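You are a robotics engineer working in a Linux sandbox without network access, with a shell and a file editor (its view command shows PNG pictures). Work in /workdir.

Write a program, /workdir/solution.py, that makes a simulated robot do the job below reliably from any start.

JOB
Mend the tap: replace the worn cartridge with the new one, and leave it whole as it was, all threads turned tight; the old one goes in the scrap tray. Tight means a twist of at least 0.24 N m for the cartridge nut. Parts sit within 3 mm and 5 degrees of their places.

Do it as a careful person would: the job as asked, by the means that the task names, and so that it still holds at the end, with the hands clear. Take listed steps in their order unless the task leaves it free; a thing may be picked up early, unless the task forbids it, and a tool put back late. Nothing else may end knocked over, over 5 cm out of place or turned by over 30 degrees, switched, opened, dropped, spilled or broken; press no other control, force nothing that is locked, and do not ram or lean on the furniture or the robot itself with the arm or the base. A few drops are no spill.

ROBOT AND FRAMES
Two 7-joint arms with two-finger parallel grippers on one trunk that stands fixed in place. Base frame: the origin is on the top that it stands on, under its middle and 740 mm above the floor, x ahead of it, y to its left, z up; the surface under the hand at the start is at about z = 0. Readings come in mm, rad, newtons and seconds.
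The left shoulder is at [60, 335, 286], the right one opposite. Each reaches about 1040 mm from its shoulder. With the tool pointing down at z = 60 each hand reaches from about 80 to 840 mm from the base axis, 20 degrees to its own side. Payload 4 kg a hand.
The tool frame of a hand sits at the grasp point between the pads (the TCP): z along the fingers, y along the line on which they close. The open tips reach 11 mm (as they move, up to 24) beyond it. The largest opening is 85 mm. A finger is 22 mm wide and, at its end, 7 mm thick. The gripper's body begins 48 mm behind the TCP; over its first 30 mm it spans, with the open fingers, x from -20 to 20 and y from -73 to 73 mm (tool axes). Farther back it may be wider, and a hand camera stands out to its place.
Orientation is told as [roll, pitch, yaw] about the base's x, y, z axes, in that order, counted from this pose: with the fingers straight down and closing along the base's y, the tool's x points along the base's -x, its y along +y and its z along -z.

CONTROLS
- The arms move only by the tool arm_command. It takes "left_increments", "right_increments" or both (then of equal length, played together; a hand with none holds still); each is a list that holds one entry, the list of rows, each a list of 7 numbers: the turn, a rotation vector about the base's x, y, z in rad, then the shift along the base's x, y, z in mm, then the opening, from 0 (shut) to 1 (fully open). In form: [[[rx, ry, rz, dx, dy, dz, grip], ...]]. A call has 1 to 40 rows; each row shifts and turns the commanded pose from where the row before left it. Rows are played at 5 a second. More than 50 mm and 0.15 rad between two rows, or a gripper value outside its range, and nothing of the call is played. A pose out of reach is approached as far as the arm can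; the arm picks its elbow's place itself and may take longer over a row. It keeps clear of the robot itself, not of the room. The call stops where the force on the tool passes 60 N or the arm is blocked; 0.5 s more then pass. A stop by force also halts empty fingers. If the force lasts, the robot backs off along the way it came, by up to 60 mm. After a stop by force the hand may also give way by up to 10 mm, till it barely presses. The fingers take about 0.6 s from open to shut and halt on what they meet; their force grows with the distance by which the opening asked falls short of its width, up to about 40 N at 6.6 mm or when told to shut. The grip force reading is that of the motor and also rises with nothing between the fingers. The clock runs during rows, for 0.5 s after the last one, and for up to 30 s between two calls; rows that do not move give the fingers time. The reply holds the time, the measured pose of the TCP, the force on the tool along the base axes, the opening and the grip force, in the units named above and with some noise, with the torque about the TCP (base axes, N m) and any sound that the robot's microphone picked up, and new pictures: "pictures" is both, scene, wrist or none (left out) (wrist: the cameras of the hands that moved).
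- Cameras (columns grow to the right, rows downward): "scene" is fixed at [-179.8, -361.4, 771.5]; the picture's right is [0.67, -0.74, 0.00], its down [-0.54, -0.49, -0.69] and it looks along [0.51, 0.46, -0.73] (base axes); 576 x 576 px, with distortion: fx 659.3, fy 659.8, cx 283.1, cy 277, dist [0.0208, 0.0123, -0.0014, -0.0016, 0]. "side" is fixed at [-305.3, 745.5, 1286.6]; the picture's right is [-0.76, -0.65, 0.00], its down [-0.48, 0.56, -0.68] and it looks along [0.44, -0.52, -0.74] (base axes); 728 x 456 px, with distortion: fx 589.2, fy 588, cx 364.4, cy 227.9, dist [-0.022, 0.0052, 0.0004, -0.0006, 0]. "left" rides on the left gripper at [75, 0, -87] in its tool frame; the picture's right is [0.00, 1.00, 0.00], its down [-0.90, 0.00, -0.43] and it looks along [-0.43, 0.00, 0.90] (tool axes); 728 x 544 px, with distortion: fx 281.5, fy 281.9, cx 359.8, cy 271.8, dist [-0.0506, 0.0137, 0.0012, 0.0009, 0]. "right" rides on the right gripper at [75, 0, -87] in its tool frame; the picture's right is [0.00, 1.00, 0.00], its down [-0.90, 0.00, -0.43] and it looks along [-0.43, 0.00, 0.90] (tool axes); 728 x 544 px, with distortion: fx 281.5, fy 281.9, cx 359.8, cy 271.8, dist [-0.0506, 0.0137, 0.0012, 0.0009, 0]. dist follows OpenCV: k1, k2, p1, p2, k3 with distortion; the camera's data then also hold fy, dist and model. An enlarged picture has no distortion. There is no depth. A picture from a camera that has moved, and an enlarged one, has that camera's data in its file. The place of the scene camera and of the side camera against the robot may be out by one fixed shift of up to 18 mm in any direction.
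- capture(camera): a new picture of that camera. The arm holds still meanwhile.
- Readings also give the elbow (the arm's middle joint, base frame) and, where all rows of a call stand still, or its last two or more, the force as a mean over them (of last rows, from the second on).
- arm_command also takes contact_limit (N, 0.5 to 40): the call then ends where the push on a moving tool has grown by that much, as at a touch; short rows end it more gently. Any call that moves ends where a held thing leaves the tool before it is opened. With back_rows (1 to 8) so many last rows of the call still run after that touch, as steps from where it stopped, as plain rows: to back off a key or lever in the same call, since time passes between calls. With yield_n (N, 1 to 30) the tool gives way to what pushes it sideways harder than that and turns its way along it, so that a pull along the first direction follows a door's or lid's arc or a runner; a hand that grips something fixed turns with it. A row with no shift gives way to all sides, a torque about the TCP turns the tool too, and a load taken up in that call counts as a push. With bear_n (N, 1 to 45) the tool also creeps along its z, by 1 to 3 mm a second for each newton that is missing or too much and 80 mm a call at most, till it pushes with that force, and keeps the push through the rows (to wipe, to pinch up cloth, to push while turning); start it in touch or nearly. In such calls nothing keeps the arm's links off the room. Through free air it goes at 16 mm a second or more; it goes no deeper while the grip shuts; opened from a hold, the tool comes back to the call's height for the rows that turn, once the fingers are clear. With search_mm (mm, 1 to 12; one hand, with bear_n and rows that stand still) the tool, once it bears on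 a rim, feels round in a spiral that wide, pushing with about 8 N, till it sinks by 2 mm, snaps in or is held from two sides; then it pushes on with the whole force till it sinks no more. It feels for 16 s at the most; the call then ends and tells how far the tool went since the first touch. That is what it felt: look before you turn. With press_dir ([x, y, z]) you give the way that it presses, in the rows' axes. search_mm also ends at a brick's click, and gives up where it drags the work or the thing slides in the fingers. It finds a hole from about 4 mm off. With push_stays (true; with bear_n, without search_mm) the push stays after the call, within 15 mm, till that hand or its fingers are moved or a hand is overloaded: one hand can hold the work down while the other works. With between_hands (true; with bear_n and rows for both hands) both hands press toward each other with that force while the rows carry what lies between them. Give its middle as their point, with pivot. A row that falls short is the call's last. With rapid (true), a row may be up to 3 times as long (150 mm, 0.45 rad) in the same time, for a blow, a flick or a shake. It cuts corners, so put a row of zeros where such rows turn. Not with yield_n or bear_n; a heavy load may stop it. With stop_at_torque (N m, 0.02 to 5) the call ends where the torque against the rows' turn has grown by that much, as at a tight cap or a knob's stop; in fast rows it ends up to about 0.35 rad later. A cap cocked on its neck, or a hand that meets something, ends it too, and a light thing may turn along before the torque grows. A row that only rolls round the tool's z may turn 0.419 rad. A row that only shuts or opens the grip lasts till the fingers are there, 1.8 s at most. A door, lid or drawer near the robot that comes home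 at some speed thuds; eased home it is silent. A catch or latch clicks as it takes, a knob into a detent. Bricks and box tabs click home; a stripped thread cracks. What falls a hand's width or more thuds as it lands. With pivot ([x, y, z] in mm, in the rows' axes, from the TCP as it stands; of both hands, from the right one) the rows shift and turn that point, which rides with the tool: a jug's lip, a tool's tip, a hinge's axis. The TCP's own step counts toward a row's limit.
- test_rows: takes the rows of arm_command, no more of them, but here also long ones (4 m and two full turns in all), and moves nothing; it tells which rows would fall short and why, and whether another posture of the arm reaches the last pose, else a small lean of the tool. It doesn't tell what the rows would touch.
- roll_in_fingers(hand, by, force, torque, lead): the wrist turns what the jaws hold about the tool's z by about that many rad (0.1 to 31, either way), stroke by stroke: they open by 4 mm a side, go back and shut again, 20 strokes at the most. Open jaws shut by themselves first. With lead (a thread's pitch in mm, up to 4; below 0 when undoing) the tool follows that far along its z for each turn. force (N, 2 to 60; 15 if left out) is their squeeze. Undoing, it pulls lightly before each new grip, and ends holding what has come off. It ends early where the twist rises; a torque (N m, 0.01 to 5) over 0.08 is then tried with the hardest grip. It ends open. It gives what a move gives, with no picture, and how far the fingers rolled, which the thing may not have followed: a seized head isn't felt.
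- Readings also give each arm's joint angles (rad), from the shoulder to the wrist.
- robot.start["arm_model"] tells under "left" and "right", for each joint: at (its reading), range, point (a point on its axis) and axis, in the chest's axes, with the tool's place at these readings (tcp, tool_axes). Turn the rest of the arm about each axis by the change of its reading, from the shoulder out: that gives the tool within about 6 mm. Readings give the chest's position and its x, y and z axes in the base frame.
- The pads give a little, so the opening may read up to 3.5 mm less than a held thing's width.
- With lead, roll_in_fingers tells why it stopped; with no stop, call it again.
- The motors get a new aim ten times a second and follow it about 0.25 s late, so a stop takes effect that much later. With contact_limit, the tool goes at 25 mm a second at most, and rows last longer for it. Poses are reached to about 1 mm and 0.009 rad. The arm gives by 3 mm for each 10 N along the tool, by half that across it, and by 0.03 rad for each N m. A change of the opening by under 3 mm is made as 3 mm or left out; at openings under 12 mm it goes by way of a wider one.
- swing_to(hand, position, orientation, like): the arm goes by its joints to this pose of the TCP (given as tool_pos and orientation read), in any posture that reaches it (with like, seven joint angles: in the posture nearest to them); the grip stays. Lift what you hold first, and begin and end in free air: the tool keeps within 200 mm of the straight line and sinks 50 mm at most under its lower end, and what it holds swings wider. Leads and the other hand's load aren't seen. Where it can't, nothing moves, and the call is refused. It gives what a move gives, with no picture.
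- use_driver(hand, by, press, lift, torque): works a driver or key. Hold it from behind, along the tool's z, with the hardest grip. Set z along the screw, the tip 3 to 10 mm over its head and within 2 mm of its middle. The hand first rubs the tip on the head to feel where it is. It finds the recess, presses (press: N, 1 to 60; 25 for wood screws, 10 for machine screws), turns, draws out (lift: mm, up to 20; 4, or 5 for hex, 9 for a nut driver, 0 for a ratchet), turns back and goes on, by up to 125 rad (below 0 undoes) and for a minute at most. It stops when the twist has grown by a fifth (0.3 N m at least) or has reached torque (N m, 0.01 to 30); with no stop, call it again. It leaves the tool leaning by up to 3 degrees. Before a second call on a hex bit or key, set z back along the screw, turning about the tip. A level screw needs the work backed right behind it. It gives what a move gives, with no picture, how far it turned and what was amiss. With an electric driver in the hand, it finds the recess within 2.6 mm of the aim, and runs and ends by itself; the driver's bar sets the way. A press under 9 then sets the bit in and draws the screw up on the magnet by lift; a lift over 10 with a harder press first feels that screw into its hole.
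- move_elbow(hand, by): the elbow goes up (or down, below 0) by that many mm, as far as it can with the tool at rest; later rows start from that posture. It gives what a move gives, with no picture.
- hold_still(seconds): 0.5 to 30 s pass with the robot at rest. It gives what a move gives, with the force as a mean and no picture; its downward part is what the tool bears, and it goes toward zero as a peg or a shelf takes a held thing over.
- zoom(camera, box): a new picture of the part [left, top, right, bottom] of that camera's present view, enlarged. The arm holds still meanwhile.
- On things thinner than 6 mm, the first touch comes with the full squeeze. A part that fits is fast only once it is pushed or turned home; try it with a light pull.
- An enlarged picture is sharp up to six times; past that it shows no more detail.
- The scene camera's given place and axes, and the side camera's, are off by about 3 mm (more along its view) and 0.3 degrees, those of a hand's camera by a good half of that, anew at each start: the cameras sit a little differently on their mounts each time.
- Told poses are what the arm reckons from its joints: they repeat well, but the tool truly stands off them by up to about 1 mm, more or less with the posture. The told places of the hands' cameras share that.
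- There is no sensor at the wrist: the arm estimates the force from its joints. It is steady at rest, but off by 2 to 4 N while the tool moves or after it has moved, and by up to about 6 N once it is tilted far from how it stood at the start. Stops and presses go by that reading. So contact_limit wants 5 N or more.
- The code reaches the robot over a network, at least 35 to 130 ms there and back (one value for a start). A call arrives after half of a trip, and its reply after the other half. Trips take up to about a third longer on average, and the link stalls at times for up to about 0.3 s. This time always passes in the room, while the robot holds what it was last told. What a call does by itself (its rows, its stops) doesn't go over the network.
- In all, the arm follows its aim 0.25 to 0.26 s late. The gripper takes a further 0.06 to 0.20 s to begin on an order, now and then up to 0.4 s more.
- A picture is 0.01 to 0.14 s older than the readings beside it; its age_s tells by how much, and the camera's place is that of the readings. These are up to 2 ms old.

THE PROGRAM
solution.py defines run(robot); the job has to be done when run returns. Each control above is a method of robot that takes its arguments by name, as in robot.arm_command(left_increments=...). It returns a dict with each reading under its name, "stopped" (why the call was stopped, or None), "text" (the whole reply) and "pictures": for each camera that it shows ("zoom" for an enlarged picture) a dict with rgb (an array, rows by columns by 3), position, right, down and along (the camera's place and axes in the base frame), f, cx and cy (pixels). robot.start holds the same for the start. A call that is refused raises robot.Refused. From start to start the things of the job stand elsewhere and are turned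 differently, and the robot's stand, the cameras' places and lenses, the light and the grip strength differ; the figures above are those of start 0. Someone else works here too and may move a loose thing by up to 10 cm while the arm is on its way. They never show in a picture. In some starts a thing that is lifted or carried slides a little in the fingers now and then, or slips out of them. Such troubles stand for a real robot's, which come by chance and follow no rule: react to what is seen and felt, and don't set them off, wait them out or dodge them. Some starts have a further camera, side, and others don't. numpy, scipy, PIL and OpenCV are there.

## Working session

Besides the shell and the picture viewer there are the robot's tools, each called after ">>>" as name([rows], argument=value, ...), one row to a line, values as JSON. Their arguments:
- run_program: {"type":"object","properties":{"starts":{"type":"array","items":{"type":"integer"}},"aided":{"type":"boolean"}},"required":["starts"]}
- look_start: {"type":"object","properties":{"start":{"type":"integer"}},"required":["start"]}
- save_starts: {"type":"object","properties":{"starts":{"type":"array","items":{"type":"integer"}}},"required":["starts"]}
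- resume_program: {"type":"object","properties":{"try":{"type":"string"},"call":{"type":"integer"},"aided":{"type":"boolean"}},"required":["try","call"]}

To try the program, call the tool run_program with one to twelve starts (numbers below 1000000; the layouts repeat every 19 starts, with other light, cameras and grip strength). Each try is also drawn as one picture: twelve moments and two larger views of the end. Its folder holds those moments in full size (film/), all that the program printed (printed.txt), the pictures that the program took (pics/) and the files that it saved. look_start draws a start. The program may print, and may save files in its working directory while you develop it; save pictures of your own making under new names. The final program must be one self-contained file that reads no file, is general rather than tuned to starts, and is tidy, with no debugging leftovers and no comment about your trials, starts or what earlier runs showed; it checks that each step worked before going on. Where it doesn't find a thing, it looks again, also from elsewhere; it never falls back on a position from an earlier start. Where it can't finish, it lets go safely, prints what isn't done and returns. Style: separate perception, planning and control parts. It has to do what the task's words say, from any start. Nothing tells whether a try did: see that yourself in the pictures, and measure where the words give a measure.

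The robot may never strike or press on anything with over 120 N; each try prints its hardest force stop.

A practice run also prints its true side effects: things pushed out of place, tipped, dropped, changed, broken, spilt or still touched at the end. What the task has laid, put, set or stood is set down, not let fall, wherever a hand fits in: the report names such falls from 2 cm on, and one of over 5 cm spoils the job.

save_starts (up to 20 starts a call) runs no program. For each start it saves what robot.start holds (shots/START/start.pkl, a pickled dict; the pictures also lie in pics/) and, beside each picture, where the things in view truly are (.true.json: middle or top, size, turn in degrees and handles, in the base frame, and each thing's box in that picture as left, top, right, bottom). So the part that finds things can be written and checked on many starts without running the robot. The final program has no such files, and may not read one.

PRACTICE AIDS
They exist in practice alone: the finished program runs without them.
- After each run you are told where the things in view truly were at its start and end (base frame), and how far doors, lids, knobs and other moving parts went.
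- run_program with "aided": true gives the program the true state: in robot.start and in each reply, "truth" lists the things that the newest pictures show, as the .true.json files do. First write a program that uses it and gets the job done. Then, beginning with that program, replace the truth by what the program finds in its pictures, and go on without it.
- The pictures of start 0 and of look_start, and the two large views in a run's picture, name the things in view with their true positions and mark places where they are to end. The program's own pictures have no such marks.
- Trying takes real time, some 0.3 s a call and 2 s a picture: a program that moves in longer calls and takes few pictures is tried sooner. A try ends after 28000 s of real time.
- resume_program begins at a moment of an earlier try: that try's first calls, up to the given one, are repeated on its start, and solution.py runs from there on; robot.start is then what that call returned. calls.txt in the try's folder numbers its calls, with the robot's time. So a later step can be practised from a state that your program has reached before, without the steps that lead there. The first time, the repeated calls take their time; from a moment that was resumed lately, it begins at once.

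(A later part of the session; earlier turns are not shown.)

```bash
cd /workdir && cat build.sh; cat src/00_head.py src/10_geometry.py src/15_things.py
```

```text
#!/bin/bash
cd /workdir; cat src/[0-9]*.py > dev/sol.py
if [ "$1" = final ]; then cp dev/sol.py solution.py; else cat dev/sol.py dev/tail.py > solution.py; fi
python3 -c "import ast;ast.parse(open('solution.py').read())"
"""Mend a mixer tap: swap its worn cartridge for the new one.

The lever, the dome cover and the cartridge nut come off and are stood on the table, the
worn cartridge goes to the scrap tray, and the tap is built up again round the new one.
"""
import contextlib
import functools
import itertools
import re
from collections import namedtuple

import cv2
import numpy as np
from scipy.optimize import least_squares
from scipy.spatial.transform import Rotation

# ======================================================================================
# Geometry: poses are 4 x 4 matrices in mm; solids know their distance field and edges
# ======================================================================================

EX, EY, EZ = np.eye(3)
DOWN = np.diag([-1.0, 1.0, -1.0])


def pose(at=(0, 0, 0), axes=None):
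    T = np.eye(4)
    T[:3, 3] = at
    if axes is not None:
        T[:3, :3] = axes
    return T


def turn(axis, angle):
    return Rotation.from_rotvec(np.asarray(axis, float) * angle).as_matrix()


def upright(at, yaw=0.0):
    return pose(at, turn(EZ, yaw))


def hand_down(at, yaw=0.0):
    return pose(at, turn(EZ, yaw) @ DOWN)


def inverse(T):
    return pose(-T[:3, :3].T @ T[:3, 3], T[:3, :3].T)


def carry(T, points):
    return np.asarray(points, float) @ T[:3, :3].T + T[:3, 3]


def shifted(T, by):
    return pose(T[:3, 3] + by, T[:3, :3])


def raised(T, by):
    return shifted(T, by * EZ)


def rotation_between(A, B):
    """The rotation vector, in base axes, that takes pose A's axes to pose B's."""
    return Rotation.from_matrix(B[:3, :3] @ A[:3, :3].T).as_rotvec()


def yaw_of(T):
    """The heading of a part or a hand, read from its y axis."""
    return np.arctan2(-T[0, 1], T[1, 1])


def tilt_of(T):
    return np.arccos(np.clip(T[2, 2], -1, 1))


def apart(A, B):
    """The distance and the angle between two poses."""
    return norm(B[:3, 3] - A[:3, 3]), norm(rotation_between(A, B))


def alike(A, B, distance, angle):
    return norm(B[:3, 3] - A[:3, 3]) < distance and norm(rotation_between(A, B)) < angle


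def nudged(T, pivot, shift, rotation):
    """The pose turned by a rotation vector about a point, and shifted."""
    R = turn(rotation, 1)
    return pose(pivot + shift + R @ (T[:3, 3] - pivot), R @ T[:3, :3])


def wrap(angle, period=2 * np.pi):
    return (angle + period / 2) % period - period / 2


def norm(v):
    return np.sqrt(np.einsum("...i,...i", v, v))


def unit(v):
    return v / np.maximum(norm(v), 1e-9)[..., None]


def lattice(*ticks):
    return np.stack(np.meshgrid(*ticks, indexing="ij"), -1).reshape(-1, len(ticks))


def ticks_within(reach, step):
    return np.arange(-int(reach / step), int(reach / step) + 1) * float(step)


def spaced(a, b, step):
    """Points between a and b, at the middles of equal pieces."""
    a, b = np.asarray(a, float), np.asarray(b, float)
    n = max(2, int(norm(b - a) / step))
    return a + (b - a) * ((np.arange(n) + 0.5) / n)[:, None]


@functools.lru_cache(maxsize=4096)
def segment_edge(a, b, step):
    points = spaced(a, b, step)
    return np.hstack([points, np.tile(unit(np.subtract(b, a, dtype=float)), (len(points), 1))])


@functools.lru_cache(maxsize=4096)
def circle_edge(radius, z, step):
    a = np.linspace(0, 2 * np.pi, max(8, int(2 * np.pi * radius / step)), endpoint=False)
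    c, s = np.cos(a), np.sin(a)
    return np.stack([radius * c, radius * s, z + 0 * a, -s, c, 0 * a], 1)


def outside(gaps):
    """The distance to a solid that is the overlap of mutually square slabs."""
    return norm(np.maximum(gaps, 0)) + np.minimum(gaps.max(-1), 0)


def stretch_within(normals, offsets, starts, ways):
    """From where to where, between 0 and 1, the lines start + t * way run inside all planes."""
    closing = ways @ normals.T + 1e-9
    t = (offsets - 0.2 - starts @ normals.T) / closing
    return np.maximum(np.where(closing < 0, t, 0).max(1), 0), np.minimum(np.where(closing > 0, t, 1).min(1), 1)


class Solid:
    """A piece of a shape, placed by `frame` in its owner."""

    def __init__(self, frame=None):
        self.frame = pose() if frame is None else frame
        self.to_own = inverse(self.frame)

    def distance(self, points):
        return self.own_distance(carry(self.to_own, points))

    def blocks(self, starts, ends):
        """Which of the lines from start to end pass through the solid."""
        return self.own_blocks(carry(self.to_own, starts), (ends - starts) @ self.frame[:3, :3])

    def edges(self, eye, step):
        """Rows of point and direction on the creases, and on the outline seen from eye."""
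        rows = np.vstack(self.own_edges(carry(self.to_own, eye), step))
        return np.hstack([carry(self.frame, rows[:, :3]), rows[:, 3:] @ self.frame[:3, :3].T])

    def skin(self, step):
        return carry(self.frame, self.own_skin(step))


class Box(Solid):
    NORMALS = np.vstack([np.eye(3), -np.eye(3)])

    def __init__(self, low, high, frame=None):
        super().__init__(frame)
        self.low, self.high = np.minimum(low, high) * 1.0, np.maximum(low, high) * 1.0
        corners = list(itertools.product(*zip(self.low, self.high)))
        self.creases = [(a, b) for a, b in itertools.combinations(corners, 2)
                        if np.count_nonzero(np.subtract(a, b)) == 1]

    def own_distance(self, p):
        return outside(np.maximum(self.low - p, p - self.high))

    def own_blocks(self, starts, ways):
        enter, leave = stretch_within(self.NORMALS, np.r_[self.high, -self.low], starts, ways)
        return enter < leave

    def own_edges(self, eye, step):
        return [segment_edge(a, b, step) for a, b in self.creases]

    def own_skin(self, step):
        grid = lattice(*(np.linspace(a, b, int(np.ceil((b - a) / step)) + 1)
                         for a, b in zip(self.low, self.high)))
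        return grid[self.own_distance(grid) > -1e-6]


class Lathe(Solid):
    """A solid of revolution about z; `profile` lists (radius, z) anticlockwise round its section."""

    def __init__(self, profile, frame=None):
        super().__init__(frame)
        a = np.array(profile, float)
        b = np.roll(a, -1, 0)
        sharp = np.sum(unit(b - a) * unit(a - np.roll(a, 1, 0)), 1) < 0.93
        self.rims = a[sharp & (a[:, 0] > 0)]
        faces = (a[:, 0] > 0) | (b[:, 0] > 0)
        self.feet, self.runs = a[faces], (b - a)[faces] + (0, 1e-4)

    def own_distance(self, p):
        r = np.hypot(p[..., 0], p[..., 1])[..., None] - self.feet[:, 0]
        z = p[..., 2:] - self.feet[:, 1]
        dr, dz = self.runs.T
        share = np.clip((r * dr + z * dz) / (dr * dr + dz * dz), 0, 1)
        crossings = np.sum((z / dz >= 0) & (z / dz < 1) & (r < z / dz * dr), -1)
        return np.hypot(r - share * dr, z - share * dz).min(-1) * (1 - 2 * (crossings % 2))

    def own_blocks(self, starts, ways):
        dr, dz = self.runs.T
        share, climb = (starts[:, 2:] - self.feet[:, 1]) / dz, ways[:, 2:] / dz
        radius, growth = self.feet[:, 0] + share * dr, climb * dr
        p, w = starts[:, :2], ways[:, :2]
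        a = np.sum(w * w, 1)[:, None] - growth ** 2 + 1e-9
        b = np.sum(p * w, 1)[:, None] - radius * growth
        square = b * b - a * (np.sum(p * p, 1)[:, None] - radius ** 2)
        t = (-b + np.array([1, -1])[:, None, None] * np.sqrt(np.abs(square))) / a
        on_face = (square > 0) & (np.abs(share + t * climb - 0.5) <= 0.5)
        return np.any(on_face & (t > 1.2 / norm(ways)[:, None]) & (t < 1), (0, 2))

    def own_edges(self, eye, step):
        rows = [circle_edge(r, z, step) for r, z in self.rims]
        reach, bearing = np.hypot(eye[0], eye[1]), np.arctan2(eye[1], eye[0])
        for (r, z), (dr, dz) in zip(self.feet, self.runs):
            cosine = (r + (eye[2] - z) * dr / dz) / (reach + 1e-9)
            if dz > 4 and abs(cosine) < 0.7:
                for a in bearing + np.arccos(cosine) * np.array([-1, 1]):
                    way = np.array([np.cos(a), np.sin(a)])
                    rows.append(segment_edge((*(r * way), z), (*((r + dr) * way), z + dz), step))
        return rows

    def own_skin(self, step):
        rims = [foot + run * share for foot, run in zip(self.feet, self.runs)
                for share in np.linspace(0, 1, int(norm(run) / step) + 1, endpoint=False)]
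        return np.vstack([circle_edge(r, z, step)[:, :3] for r, z in rims if r > 0])


class Hexagon(Solid):
    """A bored hexagonal prism along z with two of its flats square to y."""

    def __init__(self, across, z0, z1, bore):
        super().__init__()
        self.z0, self.z1, self.bore = z0, z1, bore
        a = np.arange(7) * np.pi / 3
        self.corners = np.stack([np.cos(a), np.sin(a)], 1) * across / np.sqrt(3)
        self.normals = np.vstack([np.stack([-np.sin(a[:6]), np.cos(a[:6]), np.zeros(6)], 1), EZ, -EZ])
        self.offsets = np.r_[[across / 2] * 6, z1, -z0]

    def own_distance(self, p):
        gaps = p @ self.normals.T - self.offsets
        d = outside(np.stack([gaps[..., :6].max(-1), gaps[..., 6:].max(-1)], -1))
        return np.maximum(d, self.bore - norm(p[..., :2]))

    def own_blocks(self, starts, ways):
        enter, leave = stretch_within(self.normals, self.offsets, starts, ways)
        widest = np.maximum(*(norm((starts + t[:, None] * ways)[:, :2]) for t in (enter, leave)))
        return (enter < leave) & (widest > self.bore + 0.2)

    def own_edges(self, eye, step):
        rows = [circle_edge(self.bore, self.z1, step)]
        for a, b in zip(self.corners, self.corners[1:]):
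            rows += [segment_edge((*a, z), (*b, z), step) for z in (self.z0, self.z1)]
            rows.append(segment_edge((*a, self.z0), (*a, self.z1), step))
        return rows

    def own_skin(self, step):
        corners = [(*c, z) for c in self.corners[:6] for z in (self.z0, self.z1)]
        return np.vstack([corners, np.vstack(self.own_edges(None, step))[:, :3]])


def rod(a, b, radius):
    along, length = unit(np.subtract(b, a, dtype=float)), norm(np.subtract(b, a))
    across = unit(np.cross(along, EZ if abs(along[2]) < 0.9 else EX))
    frame = pose(a, np.stack([across, np.cross(along, across), along], 1))
    return Lathe([(0, 0), (radius, 0), (radius, length), (0, length)], frame)


class Shape:
    """A union of solids. `marks` are painted circles, as (centre, radius), square to z."""

    def __init__(self, solids, marks=()):
        self.solids, self.marks = solids, marks
        self.skin = np.vstack([s.skin(7.0) for s in solids])
        low, high = self.skin.min(0), self.skin.max(0)
        self.middle, self.size = (low + high) / 2, high - low
        self.radius = norm(self.skin - self.middle).max()
        self.pivot = self.middle[2] * EZ

    def distance(self, points):
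        return np.min([s.distance(points) for s in self.solids], 0)

    def blocks(self, starts, ends):
        return np.any([s.blocks(starts, ends) for s in self.solids], 0)

    def edges(self, eye, step):
        marks = [circle_edge(radius, 0, step) + np.r_[centre, 0, 0, 0] for centre, radius in self.marks]
        return np.vstack([s.edges(eye, step) for s in self.solids] + marks)


# ======================================================================================
# The things of the job. The tap's frame lies on the table under its axis; the lever
# points along -x and the red dots lie toward +y. A seated part has the same axes.
# ======================================================================================

# A way to hold a part: the pads' middle lies `height` up its axis, the fingertips reach
# `bite` beyond that, and the jaws close across `width` at one of the `spins`.
Grip = namedtuple("Grip", "height bite width spins cost")
FACETS = np.radians(np.arange(7.5, 360, 15))
FLATS = np.radians(np.arange(0, 360, 60))
STEM = 9


class Part(Shape):
    """A loose part. `seat` is the height of its foot in the tap, `period` the turn after
    which its outline repeats, and `dots` the (height, radius) of its red and blue dot."""

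    def __init__(self, name, solids, seat, grips, period, dots=None):
        self.dots = None if dots is None else np.array([(0, 8, dots[0]), (0, -8, dots[0])])
        super().__init__(solids, [] if dots is None else [(centre, dots[1]) for centre in self.dots])
        self.name, self.seat, self.grips, self.period = name, seat, grips, period


def cartridge(name):
    solids = [Lathe([(0, 4), (17.5, 4), (17.5, 34.7), (16.5, 35.7), (12, 35.7), (12, 51.4), (11.1, 52.3), (0, 52.3)]),
              Box((-STEM / 2, -STEM / 2, 52.3), (STEM / 2, STEM / 2, 68.3))]
    square = np.arange(4) * np.pi / 2
    grips = [Grip(61, 6.5, STEM, square, 0.2), Grip(65, 5, STEM, square, 0.6),
             Grip(46, 5, 24, FACETS, 0.0), Grip(49, 4, 24, FACETS, 0.5),
             Grip(22, 8, 35, FACETS, 0.1), Grip(31, 5, 35, FACETS, 0.5), Grip(11, 5, 35, FACETS, 0.5)]
    part = Part(name, solids, 87, grips, np.pi / 2, (52.4, 2.6))
    part.skin = np.vstack([part.skin, circle_edge(14, 0, 7)[:, :3]])  # the pegs under its base
    return part


LEVER = Part("lever",
             [Lathe([(0, 0), (22.5, 0), (22.5, 20.9), (19.4, 24), (0, 24)]),
              Box((-68.2, -9, -7), (0, 9, 0), pose((-16.1, 0, 23.9), turn(EY, np.radians(6))))],
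             144, [Grip(12, 7, 45, FACETS[[0, 11, 12, 23]], 0), Grip(12, 7, 45, FACETS, 0.3)], 2 * np.pi, (24.5, 3))
LEVER_RESTS = np.radians([(0, 0), (176, 0), (90, 99.3), (90, -99.3)])  # its tilt and spin on level ground
DOME = Part("dome cover",
            [Lathe([(21.5, 0), (24, 0), (23.9, 12.1), (22.55, 16.85), (9.45, 18.55), (9.45, 15.55), (20.5, 14)])],
            125.2, [Grip(9, 5, 47.7, FACETS, 0)], 0)
NUT = Part("cartridge nut",
           [Hexagon(34.1, 5.6, 16.3, 12.45), Lathe([(12.45, 0), (17.4, 0), (17.4, 6.5), (12.45, 6.5)])],
           122, [Grip(11, 4.8, 34.1, FLATS, 0), Grip(11, 4.8, 39.4, FLATS + np.pi / 6, 0.7)], np.pi / 3)
NEW = cartridge("new cartridge")
WORN = cartridge("worn cartridge")

SLAB = Shape([Box((-70, -110, 18), (90, 110, 38))])
BODY = Shape([Lathe([(0, 38), (24, 38), (24, 124.2), (23.2, 125), (19.5, 125), (18, 123.5), (18, 87), (0, 87)])])
SPOUT = Shape([rod((20, 0, 67), (160, 0, 128.5), 8.5), rod((163, 0, 136), (170, 0, 96), 11)])
BLOCK = Shape([Box((-30, -75, 0), (30, 75, 20))])
TRAY_FLOOR = 4
TRAY_WALLS = Shape([Box((-65, s * 47, 0), (65, s * 50, 30)) for s in (-1, 1)]
                   + [Box((s * 62, -50, 0), (s * 65, 50, 30)) for s in (-1, 1)])
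TRAY = Shape([Box((-65, -50, 0), (65, 50, TRAY_FLOOR)), *TRAY_WALLS.solids])
TOPS = (SLAB, 38), (BLOCK, 20), (TRAY, TRAY_FLOOR)
LEAFLET_FACE = Box((-210, 0, 0), (210, 12, 297), pose(axes=turn(EX, -0.48)))
LEAFLET = Shape([LEAFLET_FACE, Box((-210, 105, 0), (210, 150, 190))])
THREAD_PITCH = 1.0
THREAD_TURNS = 3
BOARD_HEIGHT = 20

# The robot's own fixed parts, in the base frame, and its hands.
TRUNK = Shape([rod((0, 0, 0), (0, 0, 75), 48), Box((-112, -36, 72), (72, 36, 100)),
               rod((0, 0, 95), (-130, 0, 560), 22)])
ARM_FEET = [Shape([rod((60, y, 0), (60, y, 345), 55)]) for y in (330, -330)]
WIDEST = 85


def tip_reach(opening):
    """How far the fingertips reach beyond the TCP: they swing on links as the jaws move."""
    return np.sqrt(57.5 ** 2 - (opening / 2 - 5.7) ** 2) - 33.2


@functools.lru_cache(maxsize=None)
def gripper(opening):
    """The hand's shape in the tool frame, in two pieces: the fingertips and the rest."""
    tip, half = tip_reach(opening), opening / 2
    crank = 0.8 * (1 - opening / WIDEST) - 0.13
    knuckle = np.array([30.6 + 31.8 * np.cos(crank), -83.5 + 31.8 * np.sin(crank)])
    inner, outer = np.array([half + 7.5, tip - 44.5]), np.array([half + 25.5, tip - 51])

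    def link(a, b, width, side):
        angle = np.arctan2(-side * (b[0] - a[0]), b[1] - a[1])
        frame = pose((0, side * a[0], a[1]), turn(EX, angle))
        return Box((-width, -6, -5), (width, 6, norm(b - a) + 5), frame)

    tips, rest = [], [Box((-20, -40, -80), (20, 40, -48)), rod((0, 0, -135), (0, 0, -76), 42),
                      rod((0, 0, -350), (0, 0, -135), 48),
                      Box((55, -16, -135), (89, 16, -81)), Box((40, -46, -190), (85, 46, -140)),
                      Box((-54, -25, -150), (-35, 25, -88))]
    for side in (-1, 1):
        tips += [Box((-11, side * half, tip - 37.5), (11, side * (half + 7), tip)),
                 Box((-11, side * (half + 7), tip - 40), (11, side * (half + 15), tip - 6))]
        rest += [link(inner, outer, 14, side), link(outer, knuckle, 14, side),
                 link(np.array([13.2, -77.5]), inner, 19.5, side),
                 link(np.array([30.6, -83.5]), knuckle, 14, side)]
    return Shape(tips), Shape(rest)


OTHER_HAND = Shape([solid for piece in gripper(WIDEST) for solid in piece.solids])
```

```bash
cd /workdir && cat src/20_view.py src/25_fit.py
```

```text
# ======================================================================================
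# Perception: pictures
# ======================================================================================

MOUNT = pose((75, 0, -87), np.array([[0, -0.9025, -0.4307], [1, 0, 0], [0, -0.4307, 0.9025]]))


class Camera:
    """A pinhole camera with lens distortion, at the place that a picture tells.
    `slant` is how it truly sits on its mount."""

    def __init__(self, picture, slant):
        axes = np.stack([picture[k] for k in ("right", "down", "along")], 1)
        self.told = pose(picture["position"], Rotation.from_matrix(axes).as_matrix())
        self.height, self.width = picture["rgb"].shape[:2]
        self.f = picture["f"]
        self.matrix = np.array([[self.f, 0, picture["cx"]], [0, picture.get("fy", self.f), picture["cy"]],
                                [0, 0, 1]], float)
        self.dist = np.asarray(picture.get("dist", np.zeros(5)), float)
        self.place(self.told @ slant)

    def place(self, T):
        self.eye, self.axes = T[:3, 3], T[:3, :3]

    def project(self, points):
        p = (np.asarray(points, float) - self.eye) @ self.axes
        depth = np.maximum(p[..., 2], 1e-3)
        x, y = np.clip(p[..., 0] / depth, -3, 3), np.clip(p[..., 1] / depth, -3, 3)
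        k1, k2, p1, p2 = self.dist[:4]
        r2 = x * x + y * y
        gain = 1 + k1 * r2 + k2 * r2 * r2
        bent = np.stack([x * gain + 2 * p1 * x * y + p2 * (r2 + 2 * x * x),
                         y * gain + p1 * (r2 + 2 * y * y) + 2 * p2 * x * y], -1)
        return bent * np.diag(self.matrix)[:2] + self.matrix[:2, 2]

    def rays(self, pixels):
        flat = cv2.undistortPoints(np.asarray(pixels, float).reshape(-1, 1, 2), self.matrix, self.dist)[:, 0]
        return unit(np.c_[flat, np.ones(len(flat))]) @ self.axes.T

    def on_level(self, pixels, z):
        rays = self.rays(pixels)
        return self.eye + rays * ((z - self.eye[2]) / np.minimum(rays[:, 2], -1e-3))[:, None]

    def scale(self, point):
        """Pixels per mm at that point."""
        return self.f / np.maximum((point - self.eye) @ self.axes[:, 2], 1.0)

    def shows(self, pixels, margin=2):
        u, v = pixels[..., 0], pixels[..., 1]
        return (u >= margin) & (v >= margin) & (u < self.width - margin) & (v < self.height - margin)

    def box_round(self, point, radius):
        """The part of the picture to enlarge for a ball of that radius."""
        size = np.array([self.width, self.height])
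        half = size * np.clip(radius * self.scale(point) / self.height, 1 / 12, 1 / 2)
        middle = np.clip(self.project(point), half, size - half)
        return [int(round(c)) for c in (*(middle - half), *(middle + half))]


class View(Camera):
    """A picture. `balance` makes the table's colour grey; `opening` is given for a hand's camera."""

    def __init__(self, picture, slant, balance=1.0, opening=None):
        super().__init__(picture, slant)
        self.rgb = (np.asarray(picture["rgb"]) * balance).astype(np.float32)
        self.hand, self.opening = self.told @ inverse(MOUNT), opening
        self.fingers = [] if opening is None else [(s, self.hand) for s in gripper(round(opening))]
        self.blurs = {}

    def blurred(self, sigma):
        sigma = 0.7 * 1.5 ** max(0, round(np.log(sigma / 0.7) / np.log(1.5)))
        if sigma not in self.blurs:
            self.blurs[sigma] = cv2.GaussianBlur(self.rgb, (0, 0), sigma)
        return self.blurs[sigma]

    def tint(self, colour):
        """How strongly each pixel shows the colour, from about 0 for grey to 1."""
        r, g, b = cv2.split(self.blurred(0.7))
        excess = {"red": r - 2 * g + np.minimum(g, b), "blue": b - np.maximum(r, g),
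                  "wood": np.minimum(r - b, 3 * (g - b))}[colour]
        return excess / (np.maximum(r, b) + 25)

    def hidden(self, points, things):
        """Which points lie behind one of the (shape, pose) things or behind the own hand."""
        return screened(points, self.eye, [*things, *self.fingers])

    def silhouette(self, things, margin):
        """A mask of the things' solids, widened by so many pixels."""
        mask = np.zeros((self.height, self.width), np.uint8)
        for shape, T in things:
            for solid in shape.solids:
                points = carry(T, solid.skin(15.0))
                points = points[(points - self.eye) @ self.axes[:, 2] > 15]
                if len(points) > 2:
                    outline = np.clip(self.project(points), -2000, 3000).astype(np.int32)
                    cv2.fillConvexPoly(mask, cv2.convexHull(outline), 1)
        return cv2.dilate(mask, disc(margin)) > 0


def disc(radius):
    return cv2.getStructuringElement(cv2.MORPH_ELLIPSE, (2 * int(radius) + 1,) * 2)


def screened(points, eye, things):
    """Which points the (shape, pose) things hide from the eye."""
    toward = unit(eye - points)
    hidden = np.zeros(len(points), bool)
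    for shape, T in things:
        gap = carry(T, shape.middle) - points
        aside = gap - toward * np.maximum(np.sum(gap * toward, 1), 0)[:, None]
        live = np.flatnonzero((norm(aside) < shape.radius) & ~hidden)
        if len(live):
            to_own = inverse(T)
            hidden[live] = shape.blocks(carry(to_own, points[live]), carry(to_own, eye - 30 * toward[live]))
    return hidden


def sample(image, pixels):
    """The image's values at these places (an array of two or three axes, the last u and v)."""
    grid = np.asarray(pixels, np.float32).reshape(len(pixels), -1, 2)
    values = cv2.remap(image, grid[..., 0], grid[..., 1], cv2.INTER_LINEAR, borderMode=cv2.BORDER_REPLICATE)
    return values.reshape(np.shape(pixels)[:-1] + image.shape[2:])


def patches(mask, least):
    """The pixel lists of the mask's connected patches, the largest first."""
    count, labels, stats, _ = cv2.connectedComponentsWithStats(mask.astype(np.uint8), connectivity=4)
    areas = stats[:, cv2.CC_STAT_AREA]
    return [np.argwhere(labels == i)[:, ::-1] for i in sorted(range(1, count), key=lambda i: -areas[i])[:60]
            if areas[i] >= least]


def steepness(view, blur):
    """By what share the colour changes from pixel to pixel."""
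    logs = np.log(view.blurred(blur) + 12)
    return np.hypot(cv2.Sobel(logs, -1, 1, 0), cv2.Sobel(logs, -1, 0, 1)).max(-1) / 8


def bare_table(view):
    """A mask of the empty table top: the large, calm stretches of one grey."""
    logs = np.log(view.blurred(1.5) + 12)
    light = logs.mean(-1)
    hue = logs - light[..., None]
    calm = patches(cv2.erode((steepness(view, 1.5) < 0.022).astype(np.uint8), disc(2)), 2500)
    looks = [(p, np.median(light[p[:, 1], p[:, 0]]), np.median(hue[p[:, 1], p[:, 0]], 0)) for p in calm]
    looks = [(p, lit, tone) for p, lit, tone in looks if lit > np.log(55) and np.abs(tone).max() < 0.2]
    mask = np.zeros(light.shape, np.uint8)
    if looks:
        _, table_light, table_tone = looks[0]
        for p, lit, tone in looks:
            if abs(lit - table_light) < 0.25 and np.abs(tone - table_tone).max() < 0.04:
                mask[p[:, 1], p[:, 0]] = 1
        mask &= np.abs(hue - table_tone).max(-1) < 0.09
    return cv2.dilate(cv2.erode(mask, disc(2)), disc(4)) > 0


def ground_heights(view):
    """For each pixel the height of what it shows, where that is the bare table or a board of
    pale wood lying on it; endless elsewhere."""
    bare, red = bare_table(view), view.blurred(1.5)[..., 0]
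    boards = np.zeros(bare.shape, np.uint8)
    if bare.any():
        beside = cv2.dilate(bare.astype(np.uint8), disc(12))
        for u, v in (patch.T for patch in patches((view.tint("wood") > 0.22) & (red > np.median(red[bare])), 1500)):
            boards[v, u] = beside[v, u].mean() > 0.05
    boards = cv2.morphologyEx(boards | bare, cv2.MORPH_CLOSE, disc(10)) & cv2.dilate(boards, disc(20))
    return np.where(bare, 0, np.where(boards, BOARD_HEIGHT, np.inf))


def paper(view):
    """For each pixel, from 1 to -1, whether it shows pale paper or something else; 0 on the own hand."""
    red, bare = view.blurred(1.5)[..., 0], bare_table(view)
    pale = (red > 0.8 * np.median(red[bare] if bare.any() else red)) & (view.tint("wood") < 0.24) & ~bare
    verdict = np.where(cv2.morphologyEx(pale.astype(np.uint8), cv2.MORPH_CLOSE, disc(3)), 1, -1)
    verdict = np.pad((verdict * ~view.silhouette(view.fingers, 3))[1:-1, 1:-1], 1)
    return verdict.astype(np.float32)


def white_balance(picture):
    view = View(picture, pose())
    table = view.rgb[bare_table(view)]
    grey = np.median(table, 0) if len(table) else np.ones(3)
    return grey.mean() / grey


# ======================================================================================
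# Perception: fitting a shape's edges to pictures
# ======================================================================================

# `support` is the share of the shape's visible edges that the pictures bear out.
Fit = namedtuple("Fit", "pose support")
NO_FIT = Fit(None, 0)

# How far a fit may stray from where it began: mm along, then rad about, x, y and z.
FREE = (20, 20, 20, 0.3, 0.3, 0.3)
STANDING = (20, 20, 0.01, 1e-4, 1e-4, 0.3)
PINCHED = (20, 0.15, 20, 0.004, 0.3, 0.3)


def seen_edges(view, shape, T, others, spacing):
    """The shape's edge samples, in its own frame and some pixels apart, that the view shows."""
    step = max(round(4 * spacing / view.scale(carry(T, shape.middle))) / 4, 0.75)
    edges = shape.edges(carry(inverse(T), view.eye), step)
    points = carry(T, edges[:, :3])
    keep = view.shows(view.project(points), 4) & (shape.distance(edges[:, :3]) > -0.3)
    edges, points = edges[keep], points[keep]
    return edges[~view.hidden(points, [(shape, T), *others])]


def edge_pixels(view, edges, T):
    """Where the edge samples lie in the picture, and which way they run there."""
    points = carry(T, edges[:, :3])
    pixels = view.project(points)
    return pixels, unit(view.project(points + 0.1 * edges[:, 3:] @ T[:3, :3].T) - pixels)


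def contrast(a, b):
    return norm(a - b) / (0.5 * norm(a + b) + 60)


def match_edges(view, edges, T, reach):
    """For each edge sample the nearest clear edge within reach mm: place, normal and weight."""
    pixels, along = edge_pixels(view, edges, T)
    across = along[:, ::-1] * (1, -1)
    span = max(reach * view.scale(carry(T, edges[:, :3].mean(0))), 2.5)
    offsets = np.linspace(-span, span, 25)
    blur = max(1.0, span / 7)
    places = pixels[:, None] + across[:, None] * offsets[:, None]

    def change(way):
        return contrast(*(sample(view.blurred(blur), places + s * blur * way[:, None]) for s in (1, -1)))

    sharp = np.maximum(change(across) - 0.7 * change(along), 0)
    inner = sharp[:, 1:-1]
    peaks = (inner >= sharp[:, :-2]) & (inner >= sharp[:, 2:])
    merit = peaks * np.sqrt(np.minimum(inner, 0.3)) * np.exp(-(offsets[1:-1] / span) ** 2)
    rows, best = np.arange(len(sharp)), merit.argmax(1) + 1
    a, b, c = (sharp[rows, best + k] for k in (-1, 0, 1))
    fine = np.clip(0.5 * (a - c) / np.minimum(a - 2 * b + c, -1e-6), -0.5, 0.5)
    found = pixels + across * (offsets[best] + fine * (offsets[1] - offsets[0]))[:, None]
    return found, across, np.clip((b - 0.012) / 0.05, 0, 1) * (merit.max(1) > 0)


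def edge_gaps(shape, T, views, others, reach):
    """Rows of edge point, gap in mm, the gap's slope along x, y and z, weight and mm per pixel."""
    rows = [np.zeros((0, 9))]
    for view in views:
        edges = seen_edges(view, shape, T, others, 6)
        if len(edges):
            found, across, weight = match_edges(view, edges, T, reach)
            points = carry(T, edges[:, :3])
            grain = 1 / view.scale(points.mean(0))
            gaps = [np.sum((view.project(points + d) - found) * across, 1) * grain for d in (0, EX, EY, EZ)]
            rows.append(np.column_stack([points, gaps[0], *(g - gaps[0] for g in gaps[1:]), weight,
                                         np.full(len(points), grain)]))
    return np.split(np.vstack(rows), [3, 4, 7, 8], axis=1)


def refine(shape, start, views, others, leeway, axes, reach):
    """Robust Gauss-Newton on the gaps between the shape's edges and those in the pictures."""
    T = start
    to_leeway = np.kron(np.eye(2), axes.T) / np.array(leeway)[:, None]
    stiffness = to_leeway.T @ to_leeway
    for reach in np.geomspace(reach, 0.9, 5):
        points, gap, slope, weight, grain = edge_gaps(shape, T, views, others, reach)
        pivot = carry(T, shape.pivot)
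        jacobian = np.hstack([slope, np.cross(points - pivot, slope)])
        strayed = np.r_[pivot - carry(start, shape.pivot), rotation_between(start, T)][:, None]
        step = np.zeros((6, 1))
        for _ in range(4):
            trust = weight / (1 + ((gap + jacobian @ step) / np.maximum(0.3 * reach, grain)) ** 2)
            step = -np.linalg.solve(jacobian.T @ (trust * jacobian) + stiffness,
                                    jacobian.T @ (trust * gap) + stiffness @ strayed)
        T = nudged(T, pivot, step[:3, 0], step[3:, 0])
    _, gap, _, weight, grain = edge_gaps(shape, T, views, others, 1.2)
    borne = weight * np.exp(-(gap / np.maximum(0.45, 1.2 * grain)) ** 2)
    return Fit(T, borne.sum() / (len(borne) + 15))


def edge_maps(view, shrink):
    """The shrunk picture's edge strength for eight directions of an edge, less the clutter."""
    small = cv2.resize(view.rgb, None, fx=shrink, fy=shrink, interpolation=cv2.INTER_AREA)
    small = cv2.GaussianBlur(small, (0, 0), 0.8)
    gx, gy = cv2.Sobel(small, -1, 1, 0) / 4, cv2.Sobel(small, -1, 0, 1) / 4
    across = [norm(gy * np.cos(a) - gx * np.sin(a)) / (norm(small) + 60) for a in np.arange(8) * np.pi / 8]
    maps = [np.clip((across[k] - 0.7 * across[k - 4] - 0.01) / 0.1, 0, 1) for k in range(8)]
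    maps = np.array([cv2.GaussianBlur(cv2.dilate(m, disc(1)), (0, 0), 0.7) for m in maps])
    return maps - cv2.GaussianBlur(maps.mean(0), (0, 0), 5)


def best_starts(shape, starts, shifts, views, grain):
    """Tries each start at each of the shifts, `grain` mm apart; gives the poses, best first."""
    middle = carry(starts[0], shape.middle)
    shrinks = [min(1.0, 2.2 / (grain * view.scale(middle))) for view in views]
    maps = [edge_maps(view, shrink) for view, shrink in zip(views, shrinks)]
    ranked = []
    for T in starts:
        total, count = np.zeros(len(shifts)), 10
        middle = carry(T, shape.middle)
        for view, shrink, strength in zip(views, shrinks, maps):
            pixels, along = edge_pixels(view, seen_edges(view, shape, T, [], 3.5 / shrink), T)
            bins = np.round(np.arctan2(along[:, 1], along[:, 0]) * 8 / np.pi).astype(int) % 8
            moves = view.project(middle + shifts) - view.project(middle)
            growth = view.scale(middle + shifts) / view.scale(middle)
            centre = view.project(middle)
            places = (centre + (pixels - centre) * growth[:, None, None] + moves[:, None] + 0.5) * shrink
            u, v = (np.clip(places[..., k].astype(int), 0, strength.shape[2 - k] - 1) for k in (0, 1))
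            total += strength[bins, v, u].sum(1)
            count += len(pixels)
        ranked.append((total.max() / count, shifted(T, shifts[total.argmax()])))
    return [T for _, T in sorted(ranked, key=lambda r: -r[0])]


def spun_to_dots(part, T, views, others):
    """The pose turned about its own axis so that its dots lie on the red and the blue one."""
    spins = [T @ upright((0, 0, 0), a) for a in np.radians(np.arange(0, 360, 4))]
    dots = np.array([carry(S, part.dots) for S in spins])
    score = np.zeros(len(spins))
    for view in views:
        for k, colour in enumerate(("red", "blue")):
            size = 1.2 * view.scale(dots[0, k])
            tint = cv2.GaussianBlur(np.clip(view.tint(colour), 0, 1), (0, 0), max(size, 0.5))
            score += sample(tint, view.project(dots[:, k])) * ~view.hidden(dots[:, k], [(part, T), *others])
    return spins[score.argmax()] if score.max() > 0.15 else T


def locate(shape, starts, shifts, views, others, leeway, grain=1.5, axes=np.eye(3), tries=3):
    """The best fit of the shape from among the starts and their shifts."""
    starts = best_starts(shape, starts, shifts, views, grain)[:tries]
    best = max((refine(shape, T, views, others, leeway, axes, 1.5 * grain) for T in starts),
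               key=lambda fit: fit.support)
    if shape in (NEW, WORN):
        return refine(shape, spun_to_dots(shape, best.pose, views, others), views, others, leeway, axes, 1.5)
    return best


def better(unmoved, moved):
    return moved if moved.support > unmoved.support + 0.02 else unmoved


def spins_of(part, step):
    """Enough turns about its axis to cover all looks of the part."""
    return np.arange(0, part.period - 1e-6, step) if part.period else np.zeros(1)


def locate_standing(part, T, views, others, reach=9):
    """Fits a part that stands upright near pose T, at any turn."""
    starts = [T @ upright((0, 0, 0), a) for a in spins_of(part, 0.2 if part is not LEVER else 0.09)]
    shifts = lattice(ticks_within(reach, 1.5), ticks_within(reach, 1.5), [0])
    return better(refine(part, T, views, others, STANDING, np.eye(3), 1.5),
                  locate(part, starts, shifts, views, others, STANDING))


def locate_near(part, T, views, others):
    """Fits a part that lies about at pose T, however it may lean."""
    return better(refine(part, T, views, others, FREE, np.eye(3), 1.5),
                  locate(part, [T], lattice(*[ticks_within(4.5, 1.5)] * 3), views, others, FREE))


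def locate_held(part, T, view):
    """Fits a part between the pads, where it may have slid and swung from pose T."""
    axes = view.hand[:3, :3]
    pinch = carry(view.hand, (0, 0, tip_reach(view.opening) - 7))
    spins = np.radians({LEVER: [0, -6, 6], NUT: [0, -15, 15, 30]}.get(part, [0]))
    starts = [nudged(T @ upright((0, 0, 0), spin), pinch, 0, axes[:, 1] * swing)
              for swing in np.radians([0, -5, 5, -10, 10, -16, 16, -23, 23, -30, 30]) for spin in spins]
    shifts = lattice(ticks_within(9, 1.5), [0], ticks_within(9, 1.5)) @ axes.T
    T, support = better(refine(part, T, [view], [], PINCHED, axes, 1.5),
                        locate(part, starts, shifts, [view], [], PINCHED, axes=axes))
    if view.opening < STEM + 2:  # the pads lie flat on the square stem, and may hide the dots
        T = T @ upright((0, 0, 0), wrap(yaw_of(inverse(T) @ view.hand), np.pi / 2))
    return Fit(T, support)


def attitudes(part):
    """Batches of the ways in which a part may be turned, the likelier first, with how far to look for each."""
    def every_way(tilt, spin, count):
        return [turn(EZ, way) @ turn(EY, tilt) @ turn(EZ, spin) for way in np.arange(count) * 2 * np.pi / count]

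    if part is LEVER:  # its long handle needs fine turns, and may be what has caught the eye
        yield [axes for tilt, spin in LEVER_RESTS for axes in every_way(tilt, spin, 90)], 45
    for tilts in ((0, 13), (28, 46, 68, 90), (112, 135, 160, 180)):
        yield [axes for tilt in np.radians(tilts) for spin in spins_of(part, 0.3 if part is LEVER else 0.5)
               for axes in every_way(tilt, spin, max(1, round(20 * np.sin(tilt))))], 24


def locate_anyhow(part, spot, levels, views, others):
    """Fits a part that lies in any way near the spot, its lowest point on one of the levels."""
    best, level = NO_FIT, np.mean(levels)
    for turns, reach in attitudes(part):
        starts = [pose(np.r_[spot[:2] - (axes @ part.pivot)[:2], level - (part.skin @ axes[2]).min()], axes)
                  for axes in turns]
        shifts = lattice(ticks_within(reach, 3), ticks_within(reach, 3), np.subtract(levels, level))
        fit = locate(part, starts, shifts, views, others, FREE, grain=3, tries=5)
        if part is LEVER:
            starts = [fit.pose @ upright((0, 0, 0), spin) for spin in spins_of(part, 0.05)]
            fit = better(fit, locate(part, starts, lattice(*[ticks_within(2, 2)] * 3), views, others, FREE, grain=2))
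        best = better(best, fit) if best.support else fit
        if best.support > 0.55:
            break
    return best
```

```bash
cd /workdir && cat src/30_find.py
```

```text
# ======================================================================================
# Perception: finding things, and the lie of the table
# ======================================================================================

def dot_centres(view, colour, z):
    """The pixel places of small round dots of that colour, taken to lie at height z."""
    tint = view.tint(colour)
    centres = []
    for patch in patches(tint > 0.16, 3):
        values = tint[patch[:, 1], patch[:, 0]]
        weights = np.clip(values / np.percentile(values, 90) - 0.3, 0, 0.4)
        centre = np.average(patch, 0, weights)
        radius = np.sqrt(weights.sum() / 0.4 / np.pi) / view.scale(view.on_level(centre, z)[0])
        if 1.5 < radius < 5:
            centres.append(centre)
    return centres


def dot_pairs(view):
    """The red and blue dots that could be those of the seated lever: pixels and lever pose."""
    z = LEVER.seat + LEVER.dots[0, 2]
    pairs = []
    for pixels in itertools.product(dot_centres(view, "red", z), dot_centres(view, "blue", z)):
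        red, blue = view.on_level(pixels, z)
        if abs(norm(red - blue) - 16) < 2.5:
            yaw = np.arctan2(blue[0] - red[0], red[1] - blue[1])
            pairs.append((np.array(pixels), upright(np.r_[(red + blue)[:2] / 2, LEVER.seat], yaw)))
    return pairs


def find_tap(views):
    """The tap's frame: a pair of dots with the slab under it. None if there is none."""
    shifts = lattice(ticks_within(12, 3), ticks_within(12, 3), [0])
    fits = []
    for view in views:
        for _, lever in dot_pairs(view):
            tap = raised(lever, -LEVER.seat)
            starts = [tap @ upright((0, 0, 0), a) for a in ticks_within(0.25, 0.025)]
            fits.append(locate(SLAB, starts, shifts, views, [(BODY, tap), (LEVER, lever)], STANDING, 3))
    best = max(fits, key=lambda fit: fit.support, default=None)
    return best.pose if best and best.support > 0.3 else None


def find_spout(tap, views):
    starts = [tap @ upright((0, 0, 0), a) for a in np.radians(np.arange(0, 360, 2))]
    return best_starts(SPOUT, starts, np.zeros((1, 3)), views, 4)[0]


def find_box(shape, colour, views, others):
    """The pose of a box-like thing of that colour on the table, or None."""
    size, fits = np.sort(shape.size[:2]), []
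    for view in views:
        for patch in patches(cv2.morphologyEx((view.tint(colour) > 0.16).astype(np.uint8),
                                              cv2.MORPH_OPEN, disc(2)), 500):
            ground = view.on_level(patch[::5], 0.7 * shape.size[2])[:, :2].astype(np.float32)
            middle, sides, angle = cv2.minAreaRect(ground)
            if np.all(np.abs(np.sort(sides) - size) < 22):
                crosswise = (sides[0] > sides[1]) != (shape.size[0] > shape.size[1])
                start = upright((*middle, 0), np.radians(angle + 90 * crosswise))
                if all(apart(start, fit.pose)[0] > 25 for fit in fits):
                    starts = [start @ upright((0, 0, 0), a) for a in ticks_within(0.12, 0.04)]
                    shifts = lattice(ticks_within(12, 3), ticks_within(12, 3), [0])
                    fits.append(locate(shape, starts, shifts, views, others, STANDING, 3, tries=1))
    best = max(fits, key=lambda fit: fit.support, default=None)
    return best.pose if best and best.support > 0.2 else None


def find_leaflet(tap, views, others):
    """The pose of the leaflet that stands near the tap, or None."""
    face = carry(LEAFLET_FACE.frame, lattice(np.linspace(-190, 190, 5), [0], [20, 120, 270]))
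    rim = np.vstack([carry(LEAFLET_FACE.frame, lattice([-235, 235], [0], [20, 70, 120])),
                     lattice(np.linspace(-190, 190, 5), [-25], [0])])
    points, signs = np.vstack([face, rim]), np.r_[np.ones(len(face)), -np.ones(len(rim))]
    papers = [paper(view) for view in views]
    places = tap[:3, 3] + lattice(ticks_within(440, 20), ticks_within(440, 20), [0])
    ranked = []
    for axes in (turn(EZ, yaw) for yaw in np.arange(0, 2 * np.pi, 0.1)):
        facing = places[(places - tap[:3, 3]) @ axes[:, 1] > 60]
        score = sum(sample(image, view.project(facing[:, None] + points @ axes.T)) @ signs
                    for view, image in zip(views, papers))
        ranked.append((score.max(), pose(facing[score.argmax()], axes)))
    rough = max(ranked, key=lambda r: r[0])[1]
    starts = [rough @ upright((0, 0, 0), a) for a in ticks_within(0.16, 0.02)]
    shifts = lattice(ticks_within(32, 4), ticks_within(32, 4), [0])
    fit = locate(Shape([LEAFLET_FACE]), starts, shifts, views, others, STANDING, 4)
    return fit.pose if fit.support > 0.45 else None


def gather(sightings, radius):
    """Merges (point, weight) sightings into spots, the best attested first."""
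    spots = []
    while sightings:
        points, weights = (np.array(column) for column in zip(*sightings))
        near = norm(points[:, None, :2] - points[None, :, :2]) < radius
        group = near[(near @ weights).argmax()]
        spots.append(np.average(points[group], 0, weights[group]))
        sightings = [s for s, taken in zip(sightings, group) if not taken]
    return spots


def blue_spots(views):
    """Places on the table that show the blue of the new cartridge's body."""
    sightings = []
    for view in views:
        for patch in patches(view.tint("blue") > 0.25, 12):
            point = view.on_level(patch.mean(0), 22)[0]
            area = len(patch) / view.scale(point) ** 2
            if 100 < area < 2500 and norm(point - view.eye) < 1000:
                sightings.append((point, min(area, 600)))
    return gather(sightings, 30)


def new_edges(before, now):
    """From 0 to 1, how plainly each pixel shows an edge that an earlier picture from the same
    place did not. A shadow's edge is too soft to count for much."""
    grid = lattice(np.arange(now.height), np.arange(now.width))[:, ::-1]
    earlier = sample(steepness(before, 0.7), before.project(now.on_level(grid, 10)).reshape(now.height, -1, 2))
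    return np.clip((steepness(now, 0.7) - 1.3 * cv2.dilate(earlier, disc(2)) - 0.04) / 0.08, 0, 1)


def changed_spots(pairs, known, places, least):
    """Those of the places where pairs of (earlier, later) views show something new, the plainest first."""
    votes, views = np.zeros(len(places)), np.zeros(len(places))
    for before, now in pairs:
        clear = (~now.silhouette([*known, *now.fingers], 5)).astype(np.float32)
        pixels = now.project(places)
        seen = now.shows(pixels) * sample(cv2.GaussianBlur(clear, (0, 0), 4), pixels)
        votes += seen * sample(cv2.GaussianBlur(new_edges(before, now) * clear, (0, 0), 8), pixels) ** 0.7
        views += seen
    votes /= views + 1.5
    spots = []
    while votes.max() > least and len(spots) < 3:
        spots.append(places[votes.argmax()])
        votes[norm(places - spots[-1]) < 45] = 0
    return spots


def has_its_colour(part, T, views):
    """Whether the part at pose T shows what tells it from others: the nut is of brass, and of
    the two cartridges the new one has a blue body."""
    def share(colour, least, rings):
        points = carry(T, np.vstack([circle_edge(r, z, 4)[:, :3] for r, z in rings]))
        tints = [sample(view.tint(colour), view.project(points))[~view.hidden(points, [(part, T)])] for view in views]
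        return np.mean(np.concatenate(tints) > least)

    if part is NUT:
        return share("wood", 0.35, [(15, 0), (17.4, 3), (15, 16.3)]) > 0.5
    if part in (NEW, WORN) and T[2, 3] < 80:
        return (share("blue", 0.2, [(17.4, 12), (17.4, 26), (14.5, 35.7)]) > 0.4) == (part is NEW)
    return True


class TableMap:
    """For each cell of the table, the height above which it is known to be free. Wherever a
    picture shows the ground, the line of sight to it is free; two pictures have to agree."""

    CELL, LOW, COUNT, UNKNOWN = 10.0, np.array([-300.0, -900.0]), (135, 180), 900.0

    def __init__(self):
        self.cells = self.LOW + self.CELL * (lattice(*map(np.arange, self.COUNT)) + 0.5)
        self.lowest = np.full((2, len(self.cells)), self.UNKNOWN)
        self.modelled = np.zeros(len(self.cells), bool)
        self.update()

    def add(self, view):
        ground = ground_heights(view)
        heights = np.full(len(self.cells), self.UNKNOWN)
        for z in np.arange(min(400, view.eye[2] - 60) // 20, -1, -1) * 20:
            pixels = view.project(np.c_[self.cells, np.full(len(self.cells), z)])
            shown = np.flatnonzero(view.shows(pixels))
            u, v = pixels[shown].round().astype(int).T
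            heights[shown[ground[v, u] <= z]] = z
        self.lowest = np.sort(np.vstack([self.lowest, heights]), 0)[:2]
        self.update()

    def leave_out(self, shape, T):
        """Leaves the ground of a thing, and its shadow, to the thing's own model."""
        outline = cv2.convexHull(carry(T, shape.skin)[:, :2].astype(np.float32))
        near = np.flatnonzero(norm(self.cells - carry(T, shape.middle)[:2]) < shape.radius + 32)
        self.modelled[near] |= [cv2.pointPolygonTest(outline, tuple(map(float, self.cells[i])), True) > -32
                                for i in near]
        self.update()

    def update(self):
        heights = np.where(self.modelled, 0, self.lowest[1]).astype(np.float32).reshape(self.COUNT)
        self.ceiling = cv2.dilate(cv2.medianBlur(heights, 3), disc(1))
        self.room = self.CELL * cv2.distanceTransform((self.ceiling == 0).astype(np.uint8), cv2.DIST_L2, 5)

    def index(self, points):
        cell = ((np.asarray(points)[..., :2] - self.LOW) / self.CELL).astype(int)
        return tuple(np.clip(cell[..., k], 0, self.COUNT[k] - 1) for k in (0, 1))

    def height(self, points):
        return self.ceiling[self.index(points)]

    def free_radius(self, points):
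        return self.room[self.index(points)]


def calibrate(sightings):
    """From the lever's dots as seen from several places, as (view, pixels): the camera's slant
    on its mount, the point midway between the dots, and the misfit in mm."""
    z = LEVER.seat + LEVER.dots[0, 2]

    def slant_of(x):
        return pose(x[:3], turn(x[3:6], 1))

    def misfits(x):
        rows = []
        for view, pixels in sightings:
            view.place(view.told @ slant_of(x))
            rows.append(view.on_level(pixels, z)[:, :2].ravel() - x[6:])
        return np.concatenate(rows)

    first, pixels = sightings[0]
    guess = np.r_[np.zeros(6), first.on_level(pixels, z)[:, :2].ravel()]
    x = least_squares(lambda x: np.r_[misfits(x) / 0.15, x[:3] / 2, x[3:6] / 0.004], guess, loss="soft_l1").x
    return slant_of(x), (x[6:8] + x[8:]) / 2, np.sqrt(np.mean(misfits(x) ** 2))
```

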